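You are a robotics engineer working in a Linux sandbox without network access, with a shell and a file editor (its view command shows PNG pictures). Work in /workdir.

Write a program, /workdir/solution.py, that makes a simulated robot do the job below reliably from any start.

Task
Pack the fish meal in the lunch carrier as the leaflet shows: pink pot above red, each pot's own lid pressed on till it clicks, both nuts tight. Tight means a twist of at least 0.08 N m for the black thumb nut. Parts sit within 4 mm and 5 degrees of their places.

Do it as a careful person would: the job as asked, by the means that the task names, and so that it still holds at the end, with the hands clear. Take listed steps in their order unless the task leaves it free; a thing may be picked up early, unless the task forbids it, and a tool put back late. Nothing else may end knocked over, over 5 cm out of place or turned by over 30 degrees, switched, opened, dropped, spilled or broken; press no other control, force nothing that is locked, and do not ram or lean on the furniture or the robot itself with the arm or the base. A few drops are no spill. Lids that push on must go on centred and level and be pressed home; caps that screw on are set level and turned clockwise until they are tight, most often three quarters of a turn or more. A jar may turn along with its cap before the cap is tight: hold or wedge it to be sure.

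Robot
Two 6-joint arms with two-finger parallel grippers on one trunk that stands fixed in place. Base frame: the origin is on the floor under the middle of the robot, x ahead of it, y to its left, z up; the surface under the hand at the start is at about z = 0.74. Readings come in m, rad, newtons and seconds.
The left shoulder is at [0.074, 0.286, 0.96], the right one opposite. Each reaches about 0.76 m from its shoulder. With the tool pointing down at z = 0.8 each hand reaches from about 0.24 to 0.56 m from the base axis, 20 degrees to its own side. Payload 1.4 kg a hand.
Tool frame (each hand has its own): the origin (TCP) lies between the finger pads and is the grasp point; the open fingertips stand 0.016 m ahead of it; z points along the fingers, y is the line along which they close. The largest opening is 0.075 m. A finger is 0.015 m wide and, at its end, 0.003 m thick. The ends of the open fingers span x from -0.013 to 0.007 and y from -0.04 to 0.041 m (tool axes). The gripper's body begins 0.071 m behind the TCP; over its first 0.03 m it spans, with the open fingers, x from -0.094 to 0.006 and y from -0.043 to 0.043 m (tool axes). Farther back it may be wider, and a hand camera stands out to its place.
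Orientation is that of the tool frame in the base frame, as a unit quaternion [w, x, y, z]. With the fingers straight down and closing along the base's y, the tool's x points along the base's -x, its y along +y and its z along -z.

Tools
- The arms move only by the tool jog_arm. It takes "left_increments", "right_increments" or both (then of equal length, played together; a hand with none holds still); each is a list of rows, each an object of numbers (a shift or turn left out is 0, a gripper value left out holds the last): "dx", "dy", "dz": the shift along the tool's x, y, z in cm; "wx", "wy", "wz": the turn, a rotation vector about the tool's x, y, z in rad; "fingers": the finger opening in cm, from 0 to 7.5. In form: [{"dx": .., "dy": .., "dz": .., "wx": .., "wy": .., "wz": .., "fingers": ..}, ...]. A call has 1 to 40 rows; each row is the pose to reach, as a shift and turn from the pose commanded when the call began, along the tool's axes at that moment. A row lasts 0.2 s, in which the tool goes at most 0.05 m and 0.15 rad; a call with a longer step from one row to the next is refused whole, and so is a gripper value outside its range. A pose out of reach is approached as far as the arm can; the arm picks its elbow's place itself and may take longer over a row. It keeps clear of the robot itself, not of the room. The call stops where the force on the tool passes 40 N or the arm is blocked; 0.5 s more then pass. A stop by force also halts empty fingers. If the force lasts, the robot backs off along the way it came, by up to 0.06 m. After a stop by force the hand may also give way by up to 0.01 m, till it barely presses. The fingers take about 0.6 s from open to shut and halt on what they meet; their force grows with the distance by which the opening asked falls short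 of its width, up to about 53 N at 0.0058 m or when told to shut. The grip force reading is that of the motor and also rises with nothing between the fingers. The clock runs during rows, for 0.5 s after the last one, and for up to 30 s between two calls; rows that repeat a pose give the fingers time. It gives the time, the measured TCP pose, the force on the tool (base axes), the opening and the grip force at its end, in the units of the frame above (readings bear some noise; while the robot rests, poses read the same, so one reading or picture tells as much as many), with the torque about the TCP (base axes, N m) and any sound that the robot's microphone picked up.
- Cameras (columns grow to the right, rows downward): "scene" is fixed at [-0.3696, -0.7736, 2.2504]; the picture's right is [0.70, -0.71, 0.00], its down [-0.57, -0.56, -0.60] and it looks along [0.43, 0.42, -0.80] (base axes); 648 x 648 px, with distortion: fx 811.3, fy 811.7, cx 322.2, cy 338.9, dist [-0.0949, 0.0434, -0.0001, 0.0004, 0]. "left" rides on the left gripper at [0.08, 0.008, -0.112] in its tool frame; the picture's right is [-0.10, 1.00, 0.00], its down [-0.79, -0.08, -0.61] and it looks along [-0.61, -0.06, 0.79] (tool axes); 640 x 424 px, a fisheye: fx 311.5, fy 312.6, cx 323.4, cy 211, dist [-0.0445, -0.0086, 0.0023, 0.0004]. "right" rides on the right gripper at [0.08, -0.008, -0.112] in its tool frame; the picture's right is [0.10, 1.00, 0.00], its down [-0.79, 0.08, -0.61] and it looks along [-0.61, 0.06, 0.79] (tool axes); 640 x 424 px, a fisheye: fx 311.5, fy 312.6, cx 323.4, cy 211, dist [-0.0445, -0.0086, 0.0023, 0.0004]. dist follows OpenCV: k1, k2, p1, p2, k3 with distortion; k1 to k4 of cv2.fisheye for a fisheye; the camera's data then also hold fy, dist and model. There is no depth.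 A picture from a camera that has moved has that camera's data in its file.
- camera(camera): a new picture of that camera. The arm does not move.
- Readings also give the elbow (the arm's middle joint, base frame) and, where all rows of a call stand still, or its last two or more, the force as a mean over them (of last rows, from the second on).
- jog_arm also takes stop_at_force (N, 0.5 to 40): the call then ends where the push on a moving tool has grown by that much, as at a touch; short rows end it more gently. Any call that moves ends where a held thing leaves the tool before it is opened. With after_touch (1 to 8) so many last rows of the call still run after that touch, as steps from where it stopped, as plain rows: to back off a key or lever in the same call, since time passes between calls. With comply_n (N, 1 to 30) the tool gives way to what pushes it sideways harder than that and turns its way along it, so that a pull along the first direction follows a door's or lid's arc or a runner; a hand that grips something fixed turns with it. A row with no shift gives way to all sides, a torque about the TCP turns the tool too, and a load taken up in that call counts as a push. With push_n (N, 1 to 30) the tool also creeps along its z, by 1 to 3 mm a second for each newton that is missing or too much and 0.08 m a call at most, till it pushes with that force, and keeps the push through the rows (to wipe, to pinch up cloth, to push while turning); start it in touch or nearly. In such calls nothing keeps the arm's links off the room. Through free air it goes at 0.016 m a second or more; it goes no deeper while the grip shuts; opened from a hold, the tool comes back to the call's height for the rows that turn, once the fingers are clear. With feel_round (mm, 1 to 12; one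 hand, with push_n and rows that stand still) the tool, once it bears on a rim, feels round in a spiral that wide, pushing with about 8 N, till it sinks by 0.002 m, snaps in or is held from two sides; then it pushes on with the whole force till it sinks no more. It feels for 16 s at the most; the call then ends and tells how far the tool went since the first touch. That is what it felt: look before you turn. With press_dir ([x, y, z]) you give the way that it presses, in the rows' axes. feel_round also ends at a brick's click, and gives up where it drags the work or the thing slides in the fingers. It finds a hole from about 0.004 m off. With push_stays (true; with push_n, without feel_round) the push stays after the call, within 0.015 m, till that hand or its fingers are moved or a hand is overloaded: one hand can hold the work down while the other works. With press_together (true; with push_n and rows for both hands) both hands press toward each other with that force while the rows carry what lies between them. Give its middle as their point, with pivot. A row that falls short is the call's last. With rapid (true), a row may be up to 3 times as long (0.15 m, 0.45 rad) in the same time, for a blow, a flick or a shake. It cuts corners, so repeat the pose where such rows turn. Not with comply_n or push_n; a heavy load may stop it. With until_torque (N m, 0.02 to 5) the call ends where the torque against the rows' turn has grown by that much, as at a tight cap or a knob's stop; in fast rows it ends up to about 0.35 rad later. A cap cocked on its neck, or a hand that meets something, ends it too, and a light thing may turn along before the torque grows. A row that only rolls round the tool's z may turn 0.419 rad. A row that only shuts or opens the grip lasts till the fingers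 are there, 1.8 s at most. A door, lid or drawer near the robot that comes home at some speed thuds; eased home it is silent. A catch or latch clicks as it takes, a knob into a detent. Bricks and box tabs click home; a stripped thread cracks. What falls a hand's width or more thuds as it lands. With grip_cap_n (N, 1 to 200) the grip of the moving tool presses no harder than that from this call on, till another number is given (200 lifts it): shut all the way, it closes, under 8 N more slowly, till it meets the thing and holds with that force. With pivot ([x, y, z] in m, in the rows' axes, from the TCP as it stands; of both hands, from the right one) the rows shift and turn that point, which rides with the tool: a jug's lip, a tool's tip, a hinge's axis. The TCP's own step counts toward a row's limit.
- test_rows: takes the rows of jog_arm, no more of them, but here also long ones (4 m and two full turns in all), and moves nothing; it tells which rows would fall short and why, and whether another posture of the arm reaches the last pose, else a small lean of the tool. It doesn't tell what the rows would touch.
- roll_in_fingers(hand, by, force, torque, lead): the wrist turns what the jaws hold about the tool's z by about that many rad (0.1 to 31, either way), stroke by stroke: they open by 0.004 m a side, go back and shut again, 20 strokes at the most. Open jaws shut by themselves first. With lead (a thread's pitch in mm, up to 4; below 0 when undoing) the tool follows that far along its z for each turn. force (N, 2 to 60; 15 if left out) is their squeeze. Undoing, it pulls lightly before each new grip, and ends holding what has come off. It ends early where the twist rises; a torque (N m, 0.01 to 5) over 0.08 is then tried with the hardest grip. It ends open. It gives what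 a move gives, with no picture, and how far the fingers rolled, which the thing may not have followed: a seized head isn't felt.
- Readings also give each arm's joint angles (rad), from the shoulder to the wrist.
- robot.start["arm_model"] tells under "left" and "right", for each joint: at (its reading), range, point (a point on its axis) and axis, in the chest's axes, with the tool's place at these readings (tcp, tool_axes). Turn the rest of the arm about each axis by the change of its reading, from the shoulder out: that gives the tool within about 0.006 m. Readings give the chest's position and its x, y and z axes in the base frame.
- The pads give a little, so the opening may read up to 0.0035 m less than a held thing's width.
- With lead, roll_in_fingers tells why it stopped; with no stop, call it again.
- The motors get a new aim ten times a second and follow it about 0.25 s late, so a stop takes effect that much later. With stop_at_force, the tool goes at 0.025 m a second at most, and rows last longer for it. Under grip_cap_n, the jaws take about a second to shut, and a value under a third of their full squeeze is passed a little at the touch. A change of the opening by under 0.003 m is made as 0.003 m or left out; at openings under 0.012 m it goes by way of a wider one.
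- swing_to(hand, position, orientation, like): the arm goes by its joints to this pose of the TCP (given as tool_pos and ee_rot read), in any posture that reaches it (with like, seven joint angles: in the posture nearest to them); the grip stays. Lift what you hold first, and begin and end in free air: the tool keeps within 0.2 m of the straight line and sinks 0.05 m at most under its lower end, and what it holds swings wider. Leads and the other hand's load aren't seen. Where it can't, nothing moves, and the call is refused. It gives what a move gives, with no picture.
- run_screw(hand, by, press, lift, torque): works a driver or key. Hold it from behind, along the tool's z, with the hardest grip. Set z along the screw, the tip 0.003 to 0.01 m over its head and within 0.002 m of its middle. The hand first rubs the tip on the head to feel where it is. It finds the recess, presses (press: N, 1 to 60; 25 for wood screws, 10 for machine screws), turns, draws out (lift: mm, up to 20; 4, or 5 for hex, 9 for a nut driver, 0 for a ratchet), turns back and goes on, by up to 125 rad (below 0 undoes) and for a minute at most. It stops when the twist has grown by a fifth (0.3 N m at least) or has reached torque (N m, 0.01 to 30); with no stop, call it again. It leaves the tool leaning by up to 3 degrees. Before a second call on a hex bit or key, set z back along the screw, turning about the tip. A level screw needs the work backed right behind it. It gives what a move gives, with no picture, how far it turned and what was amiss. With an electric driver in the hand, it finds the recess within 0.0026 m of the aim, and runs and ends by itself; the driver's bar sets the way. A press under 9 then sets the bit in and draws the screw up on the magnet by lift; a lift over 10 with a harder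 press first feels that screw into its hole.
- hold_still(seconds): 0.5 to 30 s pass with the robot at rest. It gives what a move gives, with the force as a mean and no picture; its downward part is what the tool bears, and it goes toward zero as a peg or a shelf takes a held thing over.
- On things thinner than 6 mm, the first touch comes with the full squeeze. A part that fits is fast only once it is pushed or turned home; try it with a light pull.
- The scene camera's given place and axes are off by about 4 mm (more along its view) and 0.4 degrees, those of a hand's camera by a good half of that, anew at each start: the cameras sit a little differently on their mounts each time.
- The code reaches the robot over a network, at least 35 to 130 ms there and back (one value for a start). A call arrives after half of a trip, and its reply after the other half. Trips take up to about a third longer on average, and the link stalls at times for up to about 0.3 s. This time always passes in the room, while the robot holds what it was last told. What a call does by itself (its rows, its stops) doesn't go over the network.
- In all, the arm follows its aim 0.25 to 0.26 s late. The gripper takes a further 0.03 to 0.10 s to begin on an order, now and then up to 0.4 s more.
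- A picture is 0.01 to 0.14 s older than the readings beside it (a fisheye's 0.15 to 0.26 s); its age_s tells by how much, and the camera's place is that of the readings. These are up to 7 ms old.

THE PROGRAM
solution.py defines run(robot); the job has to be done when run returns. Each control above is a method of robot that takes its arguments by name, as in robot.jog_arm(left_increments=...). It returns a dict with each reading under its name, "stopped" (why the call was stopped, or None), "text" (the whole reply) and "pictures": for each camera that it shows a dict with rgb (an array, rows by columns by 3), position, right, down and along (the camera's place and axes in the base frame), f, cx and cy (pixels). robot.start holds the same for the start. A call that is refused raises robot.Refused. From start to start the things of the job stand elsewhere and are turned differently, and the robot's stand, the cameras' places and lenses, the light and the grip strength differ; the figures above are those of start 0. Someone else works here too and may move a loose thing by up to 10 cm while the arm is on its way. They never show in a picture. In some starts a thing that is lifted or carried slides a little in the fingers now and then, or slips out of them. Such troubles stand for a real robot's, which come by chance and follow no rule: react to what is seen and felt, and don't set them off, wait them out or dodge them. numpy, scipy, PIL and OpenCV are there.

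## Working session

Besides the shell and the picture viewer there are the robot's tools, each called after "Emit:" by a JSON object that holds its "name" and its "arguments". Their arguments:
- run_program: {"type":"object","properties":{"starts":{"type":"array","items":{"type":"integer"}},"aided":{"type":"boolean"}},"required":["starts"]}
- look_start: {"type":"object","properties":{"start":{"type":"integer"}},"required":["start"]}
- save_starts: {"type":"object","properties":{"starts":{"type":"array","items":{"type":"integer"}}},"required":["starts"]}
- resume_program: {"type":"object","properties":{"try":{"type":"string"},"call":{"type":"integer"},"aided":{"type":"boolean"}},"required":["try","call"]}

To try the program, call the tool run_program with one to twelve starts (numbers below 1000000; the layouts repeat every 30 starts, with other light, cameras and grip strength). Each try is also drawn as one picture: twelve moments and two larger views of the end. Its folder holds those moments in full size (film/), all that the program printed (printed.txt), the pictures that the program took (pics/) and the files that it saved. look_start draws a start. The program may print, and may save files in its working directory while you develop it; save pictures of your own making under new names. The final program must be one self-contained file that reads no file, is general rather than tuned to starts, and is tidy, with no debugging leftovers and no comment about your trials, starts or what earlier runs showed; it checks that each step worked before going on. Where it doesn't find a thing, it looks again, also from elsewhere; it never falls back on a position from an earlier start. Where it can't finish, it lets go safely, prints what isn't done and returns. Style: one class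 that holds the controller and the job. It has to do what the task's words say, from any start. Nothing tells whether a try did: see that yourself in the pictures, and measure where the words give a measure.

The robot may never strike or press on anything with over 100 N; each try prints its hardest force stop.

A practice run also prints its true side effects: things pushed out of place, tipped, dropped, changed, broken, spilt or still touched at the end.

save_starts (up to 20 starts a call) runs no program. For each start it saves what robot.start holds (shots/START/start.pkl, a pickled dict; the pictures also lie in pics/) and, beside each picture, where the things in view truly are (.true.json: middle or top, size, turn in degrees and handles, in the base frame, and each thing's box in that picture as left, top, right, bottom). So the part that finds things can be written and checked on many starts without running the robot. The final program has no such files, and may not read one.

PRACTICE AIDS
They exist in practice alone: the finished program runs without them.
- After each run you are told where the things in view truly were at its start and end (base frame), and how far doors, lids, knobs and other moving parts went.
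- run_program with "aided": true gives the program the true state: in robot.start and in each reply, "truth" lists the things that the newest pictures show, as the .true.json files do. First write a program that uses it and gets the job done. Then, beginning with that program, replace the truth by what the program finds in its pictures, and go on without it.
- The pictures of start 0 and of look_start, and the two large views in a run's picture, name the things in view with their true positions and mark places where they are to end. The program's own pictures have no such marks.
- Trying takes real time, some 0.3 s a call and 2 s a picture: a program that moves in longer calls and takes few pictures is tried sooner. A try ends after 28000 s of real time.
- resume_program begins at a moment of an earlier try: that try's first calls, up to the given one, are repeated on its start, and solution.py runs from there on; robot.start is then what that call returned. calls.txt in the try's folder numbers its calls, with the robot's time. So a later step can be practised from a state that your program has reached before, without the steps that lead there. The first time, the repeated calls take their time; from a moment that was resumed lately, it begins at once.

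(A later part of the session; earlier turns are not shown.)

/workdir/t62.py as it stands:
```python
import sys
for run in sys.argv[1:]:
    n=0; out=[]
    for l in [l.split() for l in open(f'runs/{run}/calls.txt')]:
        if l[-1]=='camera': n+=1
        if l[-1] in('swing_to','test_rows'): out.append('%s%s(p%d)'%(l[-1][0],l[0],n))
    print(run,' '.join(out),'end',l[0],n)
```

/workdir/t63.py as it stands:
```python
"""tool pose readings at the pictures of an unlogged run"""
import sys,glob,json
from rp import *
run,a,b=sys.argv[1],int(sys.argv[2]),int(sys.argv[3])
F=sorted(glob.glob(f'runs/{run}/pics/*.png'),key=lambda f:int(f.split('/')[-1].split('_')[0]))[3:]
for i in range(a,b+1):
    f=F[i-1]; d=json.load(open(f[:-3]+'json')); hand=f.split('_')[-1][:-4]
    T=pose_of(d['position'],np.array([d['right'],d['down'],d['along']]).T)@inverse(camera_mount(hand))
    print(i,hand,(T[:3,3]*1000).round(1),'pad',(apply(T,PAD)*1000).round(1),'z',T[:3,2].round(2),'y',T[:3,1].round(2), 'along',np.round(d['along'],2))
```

Emit:
{"name": "run_program", "arguments": {"starts": [90,91,92,93,94,95,96,97,98,99]}}

```text
start 90: the program ran to its end; ended at 1924 s after 1644 calls; force stops 0; side effects: none; picture: runs/031_start90/film.png
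truly, at the start (base frame, m): carrier frame middle [0.461, 0.009, 0.833], turned -172.0 degrees; rice tier middle [0.511, 0.416, 0.769], turned -47.0 degrees; cup tier middle [0.507, 0.274, 0.769], turned -47.0 degrees; cup tier middle [0.351, 0.421, 0.769], turned -47.0 degrees; red dip pot middle [0.55, -0.298, 0.76], turned -89.0 degrees; yellow dip pot middle [0.547, -0.165, 0.76], turned -89.0 degrees; pink dip pot middle [0.494, -0.377, 0.76], turned -122.0 degrees; green dip pot middle [0.504, -0.233, 0.76], turned -89.0 degrees; round carrier cover middle [0.347, 0.279, 0.754], turned -92.0 degrees; carrier handle middle [0.319, -0.231, 0.765], turned -89.0 degrees; red dip lid middle [0.409, -0.235, 0.749], turned -89.0 degrees; yellow dip lid middle [0.412, -0.368, 0.749], turned -89.0 degrees; pink dip lid middle [0.452, -0.167, 0.749], turned -89.0 degrees; green dip lid middle [0.455, -0.3, 0.749], turned -89.0 degrees; black thumb nut middle [0.335, -0.375, 0.751], turned 131.0 degrees; black thumb nut middle [0.368, -0.295, 0.751], turned -72.0 degrees
truly, at the end (base frame, m): carrier frame middle [0.344, 0.02, 0.833], turned 112.0 degrees; rice tier middle [0.345, 0.02, 0.773], turned -68.0 degrees; cup tier middle [0.344, 0.021, 0.865], turned -68.0 degrees; cup tier middle [0.344, 0.02, 0.819], turned -67.0 degrees; round carrier cover middle [0.344, 0.022, 0.896], turned -150.0 degrees; carrier handle middle [0.344, 0.021, 0.928], turned -68.0 degrees; black thumb nut middle [0.371, -0.046, 0.919], turned -40.0 degrees; black thumb nut middle [0.317, 0.087, 0.919], turned 18.0 degrees; left lunch tray middle [0.429, 0.347, 0.745], turned -92.0 degrees; right lunch tray middle [0.435, -0.268, 0.745], turned -89.0 degrees
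The lunch carrier is packed.

start 91: the program ran to its end; ended at 2114 s after 1741 calls; force stops 0; side effects: none; picture: runs/031_start91/film.png
truly, at the start (base frame, m): carrier frame middle [0.542, 0.012, 0.833], turned -177.0 degrees; rice tier middle [0.557, 0.437, 0.769], turned -43.0 degrees; cup tier middle [0.562, 0.295, 0.769], turned -43.0 degrees; cup tier middle [0.397, 0.432, 0.769], turned -43.0 degrees; red dip pot middle [0.607, -0.303, 0.76], turned -90.0 degrees; yellow dip pot middle [0.607, -0.17, 0.76], turned -90.0 degrees; pink dip pot middle [0.562, -0.37, 0.76], turned -90.0 degrees; green dip pot middle [0.562, -0.237, 0.76], turned -90.0 degrees; round carrier cover middle [0.402, 0.29, 0.754], turned -88.0 degrees; carrier handle middle [0.377, -0.23, 0.765], turned -90.0 degrees; red dip lid middle [0.467, -0.237, 0.749], turned -90.0 degrees; yellow dip lid middle [0.467, -0.37, 0.749], turned -90.0 degrees; pink dip lid middle [0.512, -0.17, 0.749], turned -90.0 degrees; green dip lid middle [0.512, -0.303, 0.749], turned -90.0 degrees; black thumb nut middle [0.307, -0.286, 0.747], turned 16.0 degrees; black thumb nut middle [0.333, -0.396, 0.752], turned -68.0 degrees
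truly, at the end (base frame, m): carrier frame middle [0.35, 0.008, 0.833], turned 129.0 degrees; rice tier middle [0.35, 0.008, 0.773], turned -51.0 degrees; cup tier middle [0.35, 0.009, 0.865], turned -51.0 degrees; cup tier middle [0.351, 0.009, 0.819], turned -51.0 degrees; round carrier cover middle [0.349, 0.009, 0.896], turned -139.0 degrees; carrier handle middle [0.35, 0.009, 0.928], turned -51.0 degrees; black thumb nut middle [0.305, 0.064, 0.919], turned 109.0 degrees; black thumb nut middle [0.396, -0.048, 0.919], turned 100.0 degrees; left lunch tray middle [0.479, 0.364, 0.745], turned -88.0 degrees; right lunch tray middle [0.492, -0.27, 0.745], turned -90.0 degrees
The lunch carrier is packed.

start 92: the program ran to its end; ended at 704 s after 680 calls; force stops 0; side effects: dip yellow is still touched; picture: runs/031_start92/film.png
truly, at the start (base frame, m): carrier frame middle [0.548, -0.025, 0.833], turned 88.0 degrees; rice tier middle [0.558, 0.376, 0.769], turned -46.0 degrees; cup tier middle [0.555, 0.234, 0.769], turned -46.0 degrees; cup tier middle [0.398, 0.379, 0.769], turned -46.0 degrees; red dip pot middle [0.607, -0.303, 0.76], turned -90.0 degrees; yellow dip pot middle [0.76, -0.256, 0.756], turned -172.0 degrees; pink dip pot middle [0.562, -0.369, 0.76], turned -90.0 degrees; green dip pot middle [0.609, -0.238, 0.76], turned -5.0 degrees; round carrier cover middle [0.395, 0.237, 0.754], turned -91.0 degrees; carrier handle middle [0.377, -0.23, 0.765], turned -90.0 degrees; red dip lid middle [0.467, -0.236, 0.749], turned -90.0 degrees; yellow dip lid middle [0.48, -0.383, 0.749], turned -134.0 degrees; pink dip lid middle [0.512, -0.17, 0.749], turned -90.0 degrees; green dip lid middle [0.512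, -0.303, 0.749], turned -90.0 degrees; black thumb nut middle [0.633, -0.399, 0.751], turned 118.0 degrees; black thumb nut middle [0.539, -0.224, 0.751], turned 174.0 degrees
truly, at the end (base frame, m): carrier frame middle [0.336, -0.002, 0.833], turned 133.0 degrees; rice tier middle [0.337, -0.002, 0.773], turned -47.0 degrees; cup tier middle [0.555, 0.234, 0.769], turned -46.0 degrees; cup tier middle [0.337, -0.002, 0.819], turned -47.0 degrees; red dip pot middle [0.377, -0.462, 0.756], turned -120.0 degrees; yellow dip pot middle [0.328, -0.32, 0.963], turned -167.0 degrees; pink dip pot middle [0.562, -0.369, 0.76], turned -90.0 degrees; green dip pot middle [0.48, -0.49, 0.756], turned -85.0 degrees; round carrier cover middle [0.395, 0.237, 0.754], turned -91.0 degrees; carrier handle middle [0.376, -0.23, 0.765], turned -90.0 degrees; yellow dip lid middle [0.48, -0.383, 0.749], turned -133.0 degrees; pink dip lid middle [0.511, -0.17, 0.749], turned -90.0 degrees; black thumb nut middle [0.633, -0.398, 0.751], turned 119.0 degrees; black thumb nut middle [0.538, -0.224, 0.751], turned 175.0 degrees; left lunch tray middle [0.476, 0.306, 0.745], turned -91.0 degrees; right lunch tray middle [0.491, -0.27, 0.745], turned -90.0 degrees
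Trying again: stopped in row 6 (left hand): the held thing left the tool; the commanded pose is now the measured one
Trying again: the yellow pot does not go in
While freeing the right hand: a pose is out of reach
While freeing the right hand: a pose is out of reach
While freeing the right hand: a pose is out of reach
Stopped: the right hand can't be freed
Not done: cup tier, cover, handle, red pot, yellow pot, green pot, pink pot, red lid, yellow lid, green lid, pink lid, black nut, black nut

start 93: the program ran to its end; ended at 2024 s after 1741 calls; force stops 0; side effects: none; picture: runs/031_start93/film.png
truly, at the start (base frame, m): carrier frame middle [0.575, 0.02, 0.833], turned -96.0 degrees; rice tier middle [0.557, 0.372, 0.769], turned -42.0 degrees; cup tier middle [0.564, 0.23, 0.769], turned -42.0 degrees; cup tier middle [0.397, 0.364, 0.769], turned -42.0 degrees; red dip pot middle [0.6, -0.37, 0.76], turned -88.0 degrees; yellow dip pot middle [0.596, -0.237, 0.76], turned -88.0 degrees; pink dip pot middle [0.592, -0.445, 0.76], turned -114.0 degrees; green dip pot middle [0.553, -0.305, 0.76], turned -88.0 degrees; round carrier cover middle [0.405, 0.222, 0.754], turned -87.0 degrees; carrier handle middle [0.368, -0.304, 0.765], turned -88.0 degrees; red dip lid middle [0.423, -0.296, 0.749], turned 2.0 degrees; yellow dip lid middle [0.462, -0.44, 0.749], turned -88.0 degrees; pink dip lid middle [0.501, -0.24, 0.749], turned -88.0 degrees; green dip lid middle [0.505, -0.373, 0.749], turned -88.0 degrees; black thumb nut middle [0.404, -0.443, 0.751], turned -88.0 degrees; black thumb nut middle [0.352, -0.444, 0.751], turned -88.0 degrees
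truly, at the end (base frame, m): carrier frame middle [0.354, 0.003, 0.833], turned -52.0 degrees; rice tier middle [0.354, 0.003, 0.773], turned -51.0 degrees; cup tier middle [0.354, 0.003, 0.865], turned -51.0 degrees; cup tier middle [0.354, 0.003, 0.819], turned -52.0 degrees; round carrier cover middle [0.355, 0.004, 0.896], turned -128.0 degrees; carrier handle middle [0.354, 0.004, 0.928], turned -51.0 degrees; black thumb nut middle [0.399, -0.054, 0.919], turned 40.0 degrees; black thumb nut middle [0.309, 0.059, 0.919], turned -2.0 degrees; left lunch tray middle [0.481, 0.297, 0.745], turned -87.0 degrees; right lunch tray middle [0.484, -0.34, 0.745], turned -88.0 degrees
The lunch carrier is packed.

start 94: the program ran to its end; ended at 2178 s after 1821 calls; force stops 0; side effects: none; picture: runs/031_start94/film.png
truly, at the start (base frame, m): carrier frame middle [0.537, 0.021, 0.833], turned 60.0 degrees; rice tier middle [0.561, 0.398, 0.769], turned -41.0 degrees; cup tier middle [0.571, 0.256, 0.769], turned -41.0 degrees; cup tier middle [0.402, 0.387, 0.769], turned -41.0 degrees; red dip pot middle [0.601, -0.362, 0.76], turned -90.0 degrees; yellow dip pot middle [0.612, -0.219, 0.76], turned -41.0 degrees; pink dip pot middle [0.624, -0.435, 0.76], turned 146.0 degrees; green dip pot middle [0.556, -0.295, 0.76], turned -90.0 degrees; round carrier cover middle [0.412, 0.245, 0.754], turned -86.0 degrees; carrier handle middle [0.371, -0.288, 0.765], turned -90.0 degrees; red dip lid middle [0.461, -0.295, 0.749], turned -90.0 degrees; yellow dip lid middle [0.461, -0.428, 0.749], turned -90.0 degrees; pink dip lid middle [0.506, -0.229, 0.749], turned -90.0 degrees; green dip lid middle [0.506, -0.362, 0.749], turned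 -90.0 degrees; black thumb nut middle [0.403, -0.428, 0.751], turned -90.0 degrees; black thumb nut middle [0.338, -0.403, 0.751], turned 76.0 degrees
truly, at the end (base frame, m): carrier frame middle [0.347, 0.002, 0.833], turned 119.0 degrees; rice tier middle [0.348, 0.003, 0.773], turned -61.0 degrees; cup tier middle [0.347, 0.003, 0.865], turned -61.0 degrees; cup tier middle [0.348, 0.003, 0.819], turned -61.0 degrees; round carrier cover middle [0.347, 0.004, 0.896], turned -137.0 degrees; carrier handle middle [0.346, 0.003, 0.928], turned -62.0 degrees; black thumb nut middle [0.381, -0.061, 0.919], turned 19.0 degrees; black thumb nut middle [0.313, 0.065, 0.919], turned 140.0 degrees; left lunch tray middle [0.486, 0.321, 0.745], turned -86.0 degrees; right lunch tray middle [0.486, -0.329, 0.745], turned -90.0 degrees
The lunch carrier is packed.

start 95: the program ran to its end; ended at 2173 s after 1798 calls; force stops 0; side effects: none; picture: runs/031_start95/film.png
truly, at the start (base frame, m): carrier frame middle [0.418, -0.028, 0.833], turned 169.0 degrees; rice tier middle [0.472, 0.401, 0.769], turned -45.0 degrees; cup tier middle [0.472, 0.259, 0.769], turned -45.0 degrees; cup tier middle [0.312, 0.401, 0.769], turned -45.0 degrees; red dip pot middle [0.518, -0.32, 0.76], turned -92.0 degrees; yellow dip pot middle [0.493, -0.194, 0.76], turned -88.0 degrees; pink dip pot middle [0.456, -0.395, 0.76], turned -88.0 degrees; green dip pot middle [0.451, -0.262, 0.76], turned -88.0 degrees; round carrier cover middle [0.312, 0.259, 0.754], turned -90.0 degrees; carrier handle middle [0.266, -0.262, 0.765], turned -88.0 degrees; red dip lid middle [0.356, -0.265, 0.749], turned -88.0 degrees; yellow dip lid middle [0.361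, -0.398, 0.749], turned -88.0 degrees; pink dip lid middle [0.398, -0.197, 0.749], turned -88.0 degrees; green dip lid middle [0.403, -0.33, 0.749], turned -88.0 degrees; black thumb nut middle [0.225, -0.285, 0.752], turned 103.0 degrees; black thumb nut middle [0.225, -0.356, 0.752], turned -70.0 degrees
truly, at the end (base frame, m): carrier frame middle [0.357, 0.002, 0.833], turned 120.0 degrees; rice tier middle [0.358, 0.002, 0.773], turned -60.0 degrees; cup tier middle [0.358, 0.003, 0.865], turned -60.0 degrees; cup tier middle [0.358, 0.003, 0.819], turned -60.0 degrees; round carrier cover middle [0.359, 0.003, 0.896], turned -148.0 degrees; carrier handle middle [0.358, 0.003, 0.928], turned -60.0 degrees; black thumb nut middle [0.321, 0.064, 0.919], turned -102.0 degrees; black thumb nut middle [0.393, -0.06, 0.919], turned 63.0 degrees; right lunch tray middle [0.383, -0.298, 0.745], turned -88.0 degrees; left lunch tray middle [0.392, 0.33, 0.745], turned -90.0 degrees
Trying again: stopped in row 4 (left hand): the held thing left the tool; the commanded pose is now the measured one
Trying again: the cover is not where it was
Trying again: the black nut is not in the fingers as it should be
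The lunch carrier is packed.

start 96: the program ran to its end; ended at 2126 s after 1815 calls; force stops 0; side effects: none; picture: runs/031_start96/film.png
truly, at the start (base frame, m): carrier frame middle [0.569, -0.033, 0.833], turned 28.0 degrees; rice tier middle [0.613, 0.352, 0.769], turned -43.0 degrees; cup tier middle [0.617, 0.211, 0.769], turned -43.0 degrees; cup tier middle [0.453, 0.348, 0.769], turned -43.0 degrees; red dip pot middle [0.684, -0.375, 0.76], turned 104.0 degrees; yellow dip pot middle [0.657, -0.22, 0.76], turned -90.0 degrees; pink dip pot middle [0.406, -0.432, 0.76], turned -23.0 degrees; green dip pot middle [0.677, -0.29, 0.76], turned 169.0 degrees; round carrier cover middle [0.457, 0.206, 0.754], turned -88.0 degrees; carrier handle middle [0.427, -0.28, 0.765], turned -90.0 degrees; red dip lid middle [0.517, -0.287, 0.749], turned -90.0 degrees; yellow dip lid middle [0.519, -0.434, 0.749], turned 56.0 degrees; pink dip lid middle [0.562, -0.22, 0.749], turned -90.0 degrees; green dip lid middle [0.562, -0.353, 0.749], turned -90.0 degrees; black thumb nut middle [0.387, -0.281, 0.752], turned -130.0 degrees; black thumb nut middle [0.501, -0.345, 0.751], turned -119.0 degrees
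truly, at the end (base frame, m): carrier frame middle [0.35, 0.001, 0.833], turned 128.0 degrees; rice tier middle [0.351, 0.001, 0.773], turned -52.0 degrees; cup tier middle [0.351, 0.001, 0.865], turned -52.0 degrees; cup tier middle [0.351, 0.001, 0.819], turned -52.0 degrees; round carrier cover middle [0.351, 0.001, 0.896], turned -120.0 degrees; carrier handle middle [0.35, 0.002, 0.928], turned -52.0 degrees; black thumb nut middle [0.305, 0.057, 0.919], turned -45.0 degrees; black thumb nut middle [0.395, -0.056, 0.919], turned -24.0 degrees; left lunch tray middle [0.535, 0.279, 0.745], turned -88.0 degrees; right lunch tray middle [0.542, -0.32, 0.745], turned -90.0 degrees
Trying again: the pink pot is not where it was
The lunch carrier is packed.

start 97: the program ran to its end; ended at 2025 s after 1793 calls; force stops 0; side effects: none; picture: runs/031_start97/film.png
truly, at the start (base frame, m): carrier frame middle [0.516, -0.067, 0.833], turned -90.0 degrees; rice tier middle [0.556, 0.371, 0.769], turned -48.0 degrees; cup tier middle [0.549, 0.229, 0.769], turned -48.0 degrees; cup tier middle [0.396, 0.378, 0.769], turned -48.0 degrees; red dip pot middle [0.612, -0.321, 0.76], turned 168.0 degrees; yellow dip pot middle [0.733, -0.313, 0.756], turned -139.0 degrees; pink dip pot middle [0.542, -0.431, 0.76], turned -93.0 degrees; green dip pot middle [0.548, -0.299, 0.76], turned -93.0 degrees; round carrier cover middle [0.389, 0.237, 0.754], turned -93.0 degrees; carrier handle middle [0.364, -0.283, 0.765], turned -93.0 degrees; red dip lid middle [0.453, -0.294, 0.749], turned -93.0 degrees; yellow dip lid middle [0.447, -0.427, 0.749], turned -93.0 degrees; pink dip lid middle [0.501, -0.23, 0.749], turned -93.0 degrees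; green dip lid middle [0.495, -0.363, 0.749], turned -93.0 degrees; black thumb nut middle [0.385, -0.451, 0.751], turned -55.0 degrees; black thumb nut middle [0.603, -0.402, 0.751], turned 32.0 degrees
truly, at the end (base frame, m): carrier frame middle [0.352, -0.001, 0.833], turned -49.0 degrees; rice tier middle [0.353, -0.001, 0.773], turned -49.0 degrees; cup tier middle [0.352, -0.001, 0.865], turned -49.0 degrees; cup tier middle [0.352, -0.002, 0.819], turned -49.0 degrees; round carrier cover middle [0.352, -0.001, 0.896], turned -132.0 degrees; carrier handle middle [0.352, 0.0, 0.928], turned -49.0 degrees; black thumb nut middle [0.305, 0.053, 0.919], turned 130.0 degrees; black thumb nut middle [0.399, -0.056, 0.919], turned 29.0 degrees; left lunch tray middle [0.473, 0.304, 0.745], turned -93.0 degrees; right lunch tray middle [0.477, -0.329, 0.745], turned -93.0 degrees
The lunch carrier is packed.

start 98: the program ran to its end; ended at 2290 s after 1858 calls; force stops 0; side effects: none; picture: runs/031_start98/film.png
truly, at the start (base frame, m): carrier frame middle [0.554, -0.038, 0.833], turned -115.0 degrees; rice tier middle [0.564, 0.346, 0.769], turned -45.0 degrees; cup tier middle [0.564, 0.204, 0.769], turned -45.0 degrees; cup tier middle [0.404, 0.347, 0.769], turned -45.0 degrees; red dip pot middle [0.607, -0.353, 0.76], turned -90.0 degrees; yellow dip pot middle [0.607, -0.22, 0.76], turned -90.0 degrees; pink dip pot middle [0.628, -0.426, 0.76], turned -4.0 degrees; green dip pot middle [0.562, -0.286, 0.76], turned -90.0 degrees; round carrier cover middle [0.404, 0.205, 0.754], turned -90.0 degrees; carrier handle middle [0.377, -0.28, 0.765], turned -90.0 degrees; red dip lid middle [0.467, -0.286,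 0.749], turned -90.0 degrees; yellow dip lid middle [0.467, -0.419, 0.749], turned -90.0 degrees; pink dip lid middle [0.512, -0.22, 0.749], turned -90.0 degrees; green dip lid middle [0.512, -0.353, 0.749], turned -90.0 degrees; black thumb nut middle [0.407, -0.435, 0.751], turned 40.0 degrees; black thumb nut middle [0.333, -0.373, 0.752], turned 118.0 degrees
truly, at the end (base frame, m): carrier frame middle [0.346, -0.007, 0.833], turned -52.0 degrees; rice tier middle [0.347, -0.006, 0.773], turned -52.0 degrees; cup tier middle [0.347, -0.006, 0.865], turned -52.0 degrees; cup tier middle [0.347, -0.006, 0.819], turned -52.0 degrees; round carrier cover middle [0.347, -0.006, 0.896], turned -122.0 degrees; carrier handle middle [0.346, -0.005, 0.928], turned -52.0 degrees; black thumb nut middle [0.391, -0.063, 0.919], turned -140.0 degrees; black thumb nut middle [0.302, 0.05, 0.919], turned -89.0 degrees; left lunch tray middle [0.484, 0.276, 0.745], turned -90.0 degrees; right lunch tray middle [0.492, -0.32, 0.745], turned -90.0 degrees
Trying again: the yellow pot is not where it was
The lunch carrier is packed.

start 99: the program ran to its end; ended at 2017 s after 1812 calls; force stops 0; side effects: none; picture: runs/031_start99/film.png
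truly, at the start (base frame, m): carrier frame middle [0.482, 0.088, 0.833], turned 94.0 degrees; rice tier middle [0.463, 0.453, 0.769], turned -44.0 degrees; cup tier middle [0.467, 0.311, 0.769], turned -44.0 degrees; cup tier middle [0.304, 0.449, 0.769], turned -44.0 degrees; red dip pot middle [0.53, -0.249, 0.76], turned -162.0 degrees; yellow dip pot middle [0.507, -0.07, 0.76], turned -90.0 degrees; pink dip pot middle [0.462, -0.27, 0.76], turned -90.0 degrees; green dip pot middle [0.462, -0.137, 0.76], turned -90.0 degrees; round carrier cover middle [0.307, 0.307, 0.754], turned -89.0 degrees; carrier handle middle [0.277, -0.13, 0.765], turned -90.0 degrees; red dip lid middle [0.367, -0.137, 0.749], turned -90.0 degrees; yellow dip lid middle [0.299, -0.272, 0.749], turned 88.0 degrees; pink dip lid middle [0.412, -0.07, 0.749], turned -90.0 degrees; green dip lid middle [0.412, -0.203, 0.749], turned -90.0 degrees; black thumb nut middle [0.209, -0.152, 0.747], turned 110.0 degrees; black thumb nut middle [0.543, -0.144, 0.751], turned 105.0 degrees
truly, at the end (base frame, m): carrier frame middle [0.34, 0.07, 0.833], turned 127.0 degrees; rice tier middle [0.341, 0.07, 0.773], turned -53.0 degrees; cup tier middle [0.34, 0.071, 0.865], turned -53.0 degrees; cup tier middle [0.34, 0.071, 0.819], turned -53.0 degrees; round carrier cover middle [0.34, 0.072, 0.896], turned -128.0 degrees; carrier handle middle [0.341, 0.07, 0.928], turned -52.0 degrees; black thumb nut middle [0.297, 0.128, 0.919], turned -157.0 degrees; black thumb nut middle [0.383, 0.012, 0.919], turned 177.0 degrees; left lunch tray middle [0.385, 0.38, 0.745], turned -89.0 degrees; right lunch tray middle [0.392, -0.17, 0.745], turned -90.0 degrees; lunch carrier leaflet middle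 [0.67, 0.13, 0.873], turned -90.0 degrees
The lunch carrier is packed.
```

```bash
cd /workdir; cp solution.py tmp/solution_031.py; python3 t62.py 031_start92; python3 t64.py 031; python3 t63.py 031_start92 84 175 2>/dev/null | grep right | awk '{printf "%s %s %s %s %s| ",$1,$3,$4,$5,$6; if(NR%4==0)print ""}'
```

```text
031_start92 s1(p0) s2(p0) t45(p16) t46(p16) t92(p22) s116(p26) t142(p34) t237(p54) t331(p76) t332(p76) t372(p82) t373(p82) t374(p82) t375(p82) t411(p88) s672(p162) s676(p163) s677(p163) end 680 163
031_start90 l+25:1 l+20:6 l+20:6 r+34:6 r+4:6 r+10:7 r+22:7 l+20:8 r+34:6 r+3:6 r+16:9 r+28:12 l+13:7 r-4:6 r+22:26 r+22:20
031_start91 l+29:1 l+21:6 l+21:6 r+35:6 r+23:1 r-1:6 r+10:7 r+29:8 l+23:6 r+35:7 r+4:6 r+10:7 r+23:7 l+17:6 r-4:7 r+11:1 r+22:24 r+23:20
031_start92 r+26:1 l+21:4 l+21:8 l+21:9 r+22:1 r+22:1 r+52:35
031_start93 r+40:1 l+25:9 l+25:8 r+35:6 r-4:6 r+11:7 r+28:8 l+26:9 r+35:6 r+23:1 r+5:6 r+10:8 r+29:7 l+19:6 r-4:9 r+17:23 r+23:27
031_start94 r+26:1 l+24:8 l+24:8 r+31:6 r+20:1 r+2:6 r+8:10 r+27:8 l+24:6 r+32:6 r+26:1 r+2:8 r+7:7 r+26:19 l+16:6 r-7:7 r+14:20 r+20:24
031_start95 l+29:1 l+23:6 l+22:4 l+22:9 r+34:6 r+4:6 r+10:7 r+27:8 l+24:7 r+34:6 r+4:6 r+11:7 r+28:7 l+3:3 l+18:6 r-13:6 r-13:1 r-4:1 r-15:1 r+23:19 r+22:27
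031_start96 r+24:1 l+23:8 l+23:7 r+32:6 r+38:1 r+1:6 r+8:7 r+26:15 l+23:9 r+38:6 r+5:2 r+7:7 r+15:7 r+19:8 l+16:6 r-5:9 r+20:22 r+26:27
031_start97 r+26:1 l+24:6 l+24:8 r+51:9 r+20:1 r+3:6 r+8:7 r+22:21 l+24:9 r+33:6 r+8:9 r+8:7 r+27:7 l+18:6 r-5:6 r+34:19 r+21:23
031_start98 r+26:1 l+24:9 l+24:9 r+4:2 r+32:7 r+20:1 r+2:6 r+8:7 r+26:8 l+24:9 r+32:6 r+26:1 r+8:9 r+8:7 r+26:7 l+17:6 r-6:9 r+27:19 r+33:37
031_start99 r+25:1 l+19:6 l+19:6 r+31:6 r+1:6 r+7:12 r+27:7 l+18:7 r+32:6 r+7:6 r+26:1 r+15:7 r+26:8 l+11:6 r-4:17 r-10:1 r+26:19 r+32:24
84 [ 604.3 -306.3 802.9]| 85 [ 603.6 -302. 780.6]| 86 [ 599.3 -302.4 788.8]| 87 [ 372.9 -460.1 798.2]| 
88 [ 374.4 -462.7 807.2]| 89 [ 748.8 -263.9 831.6]| 90 [ 751. -259.1 798.9]| 91 [ 752.5 -256.6 776.8]| 
92 [ 739.3 -255.8 769.8]| 93 [341. 9.8 868.4] pad| 95 [342.5 7.9 834.8] pad| 97 [341.7 6.9 829.5] pad| 
99 [341.2 5.8 827.3] pad| 101 [343.7 5.2 827.7] pad| 103 [344.5 7.9 823. ]| 105 [338.5 3.7 831.3] pad| 
107 [342.3 7.2 834.9] pad| 109 [342.2 6.4 829.6] pad| 111 [342.8 5.3 826. ]| 113 [345.3 7.9 822.9] pad| 
115 [338.7 2.7 830.8] pad| 117 [341.9 4.4 833.9] pad| 119 [341.8 3.9 829.3] pad| 121 [340.9 5.6 825.5] pad| 
123 [341.2 5. 825.2] pad| 125 [342. 4.1 825. ]| 127 [344.7 6. 822.5] pad| 129 [342.1 1.9 831.9] pad| 
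131 [343.6 6.3 833.9] pad| 133 [343.4 7.8 828.9] pad| 135 [342.3 5. 824.9] pad| 137 [344.3 5.9 825.2] pad| 
139 [346. 8.6 822.3] pad| 141 [339.7 3.2 833.4] pad| 143 [339.9 3.6 834.4] pad| 145 [340.6 4.2 829.9] pad| 
147 [341. 2.8 826.4] pad| 149 [343.7 5.4 822.8] pad| 151 [341.8 0.7 830.9] pad| 153 [346.9 7.2 834.4] pad| 
155 [343.1 5.8 830.5] pad| 157 [344.8 8. 826.4] pad| 159 [346.4 10.3 822. ]| 161 [341. 1.9 830.7] pad| 
163 [ 745.3 -256.8 778.8]| 
```

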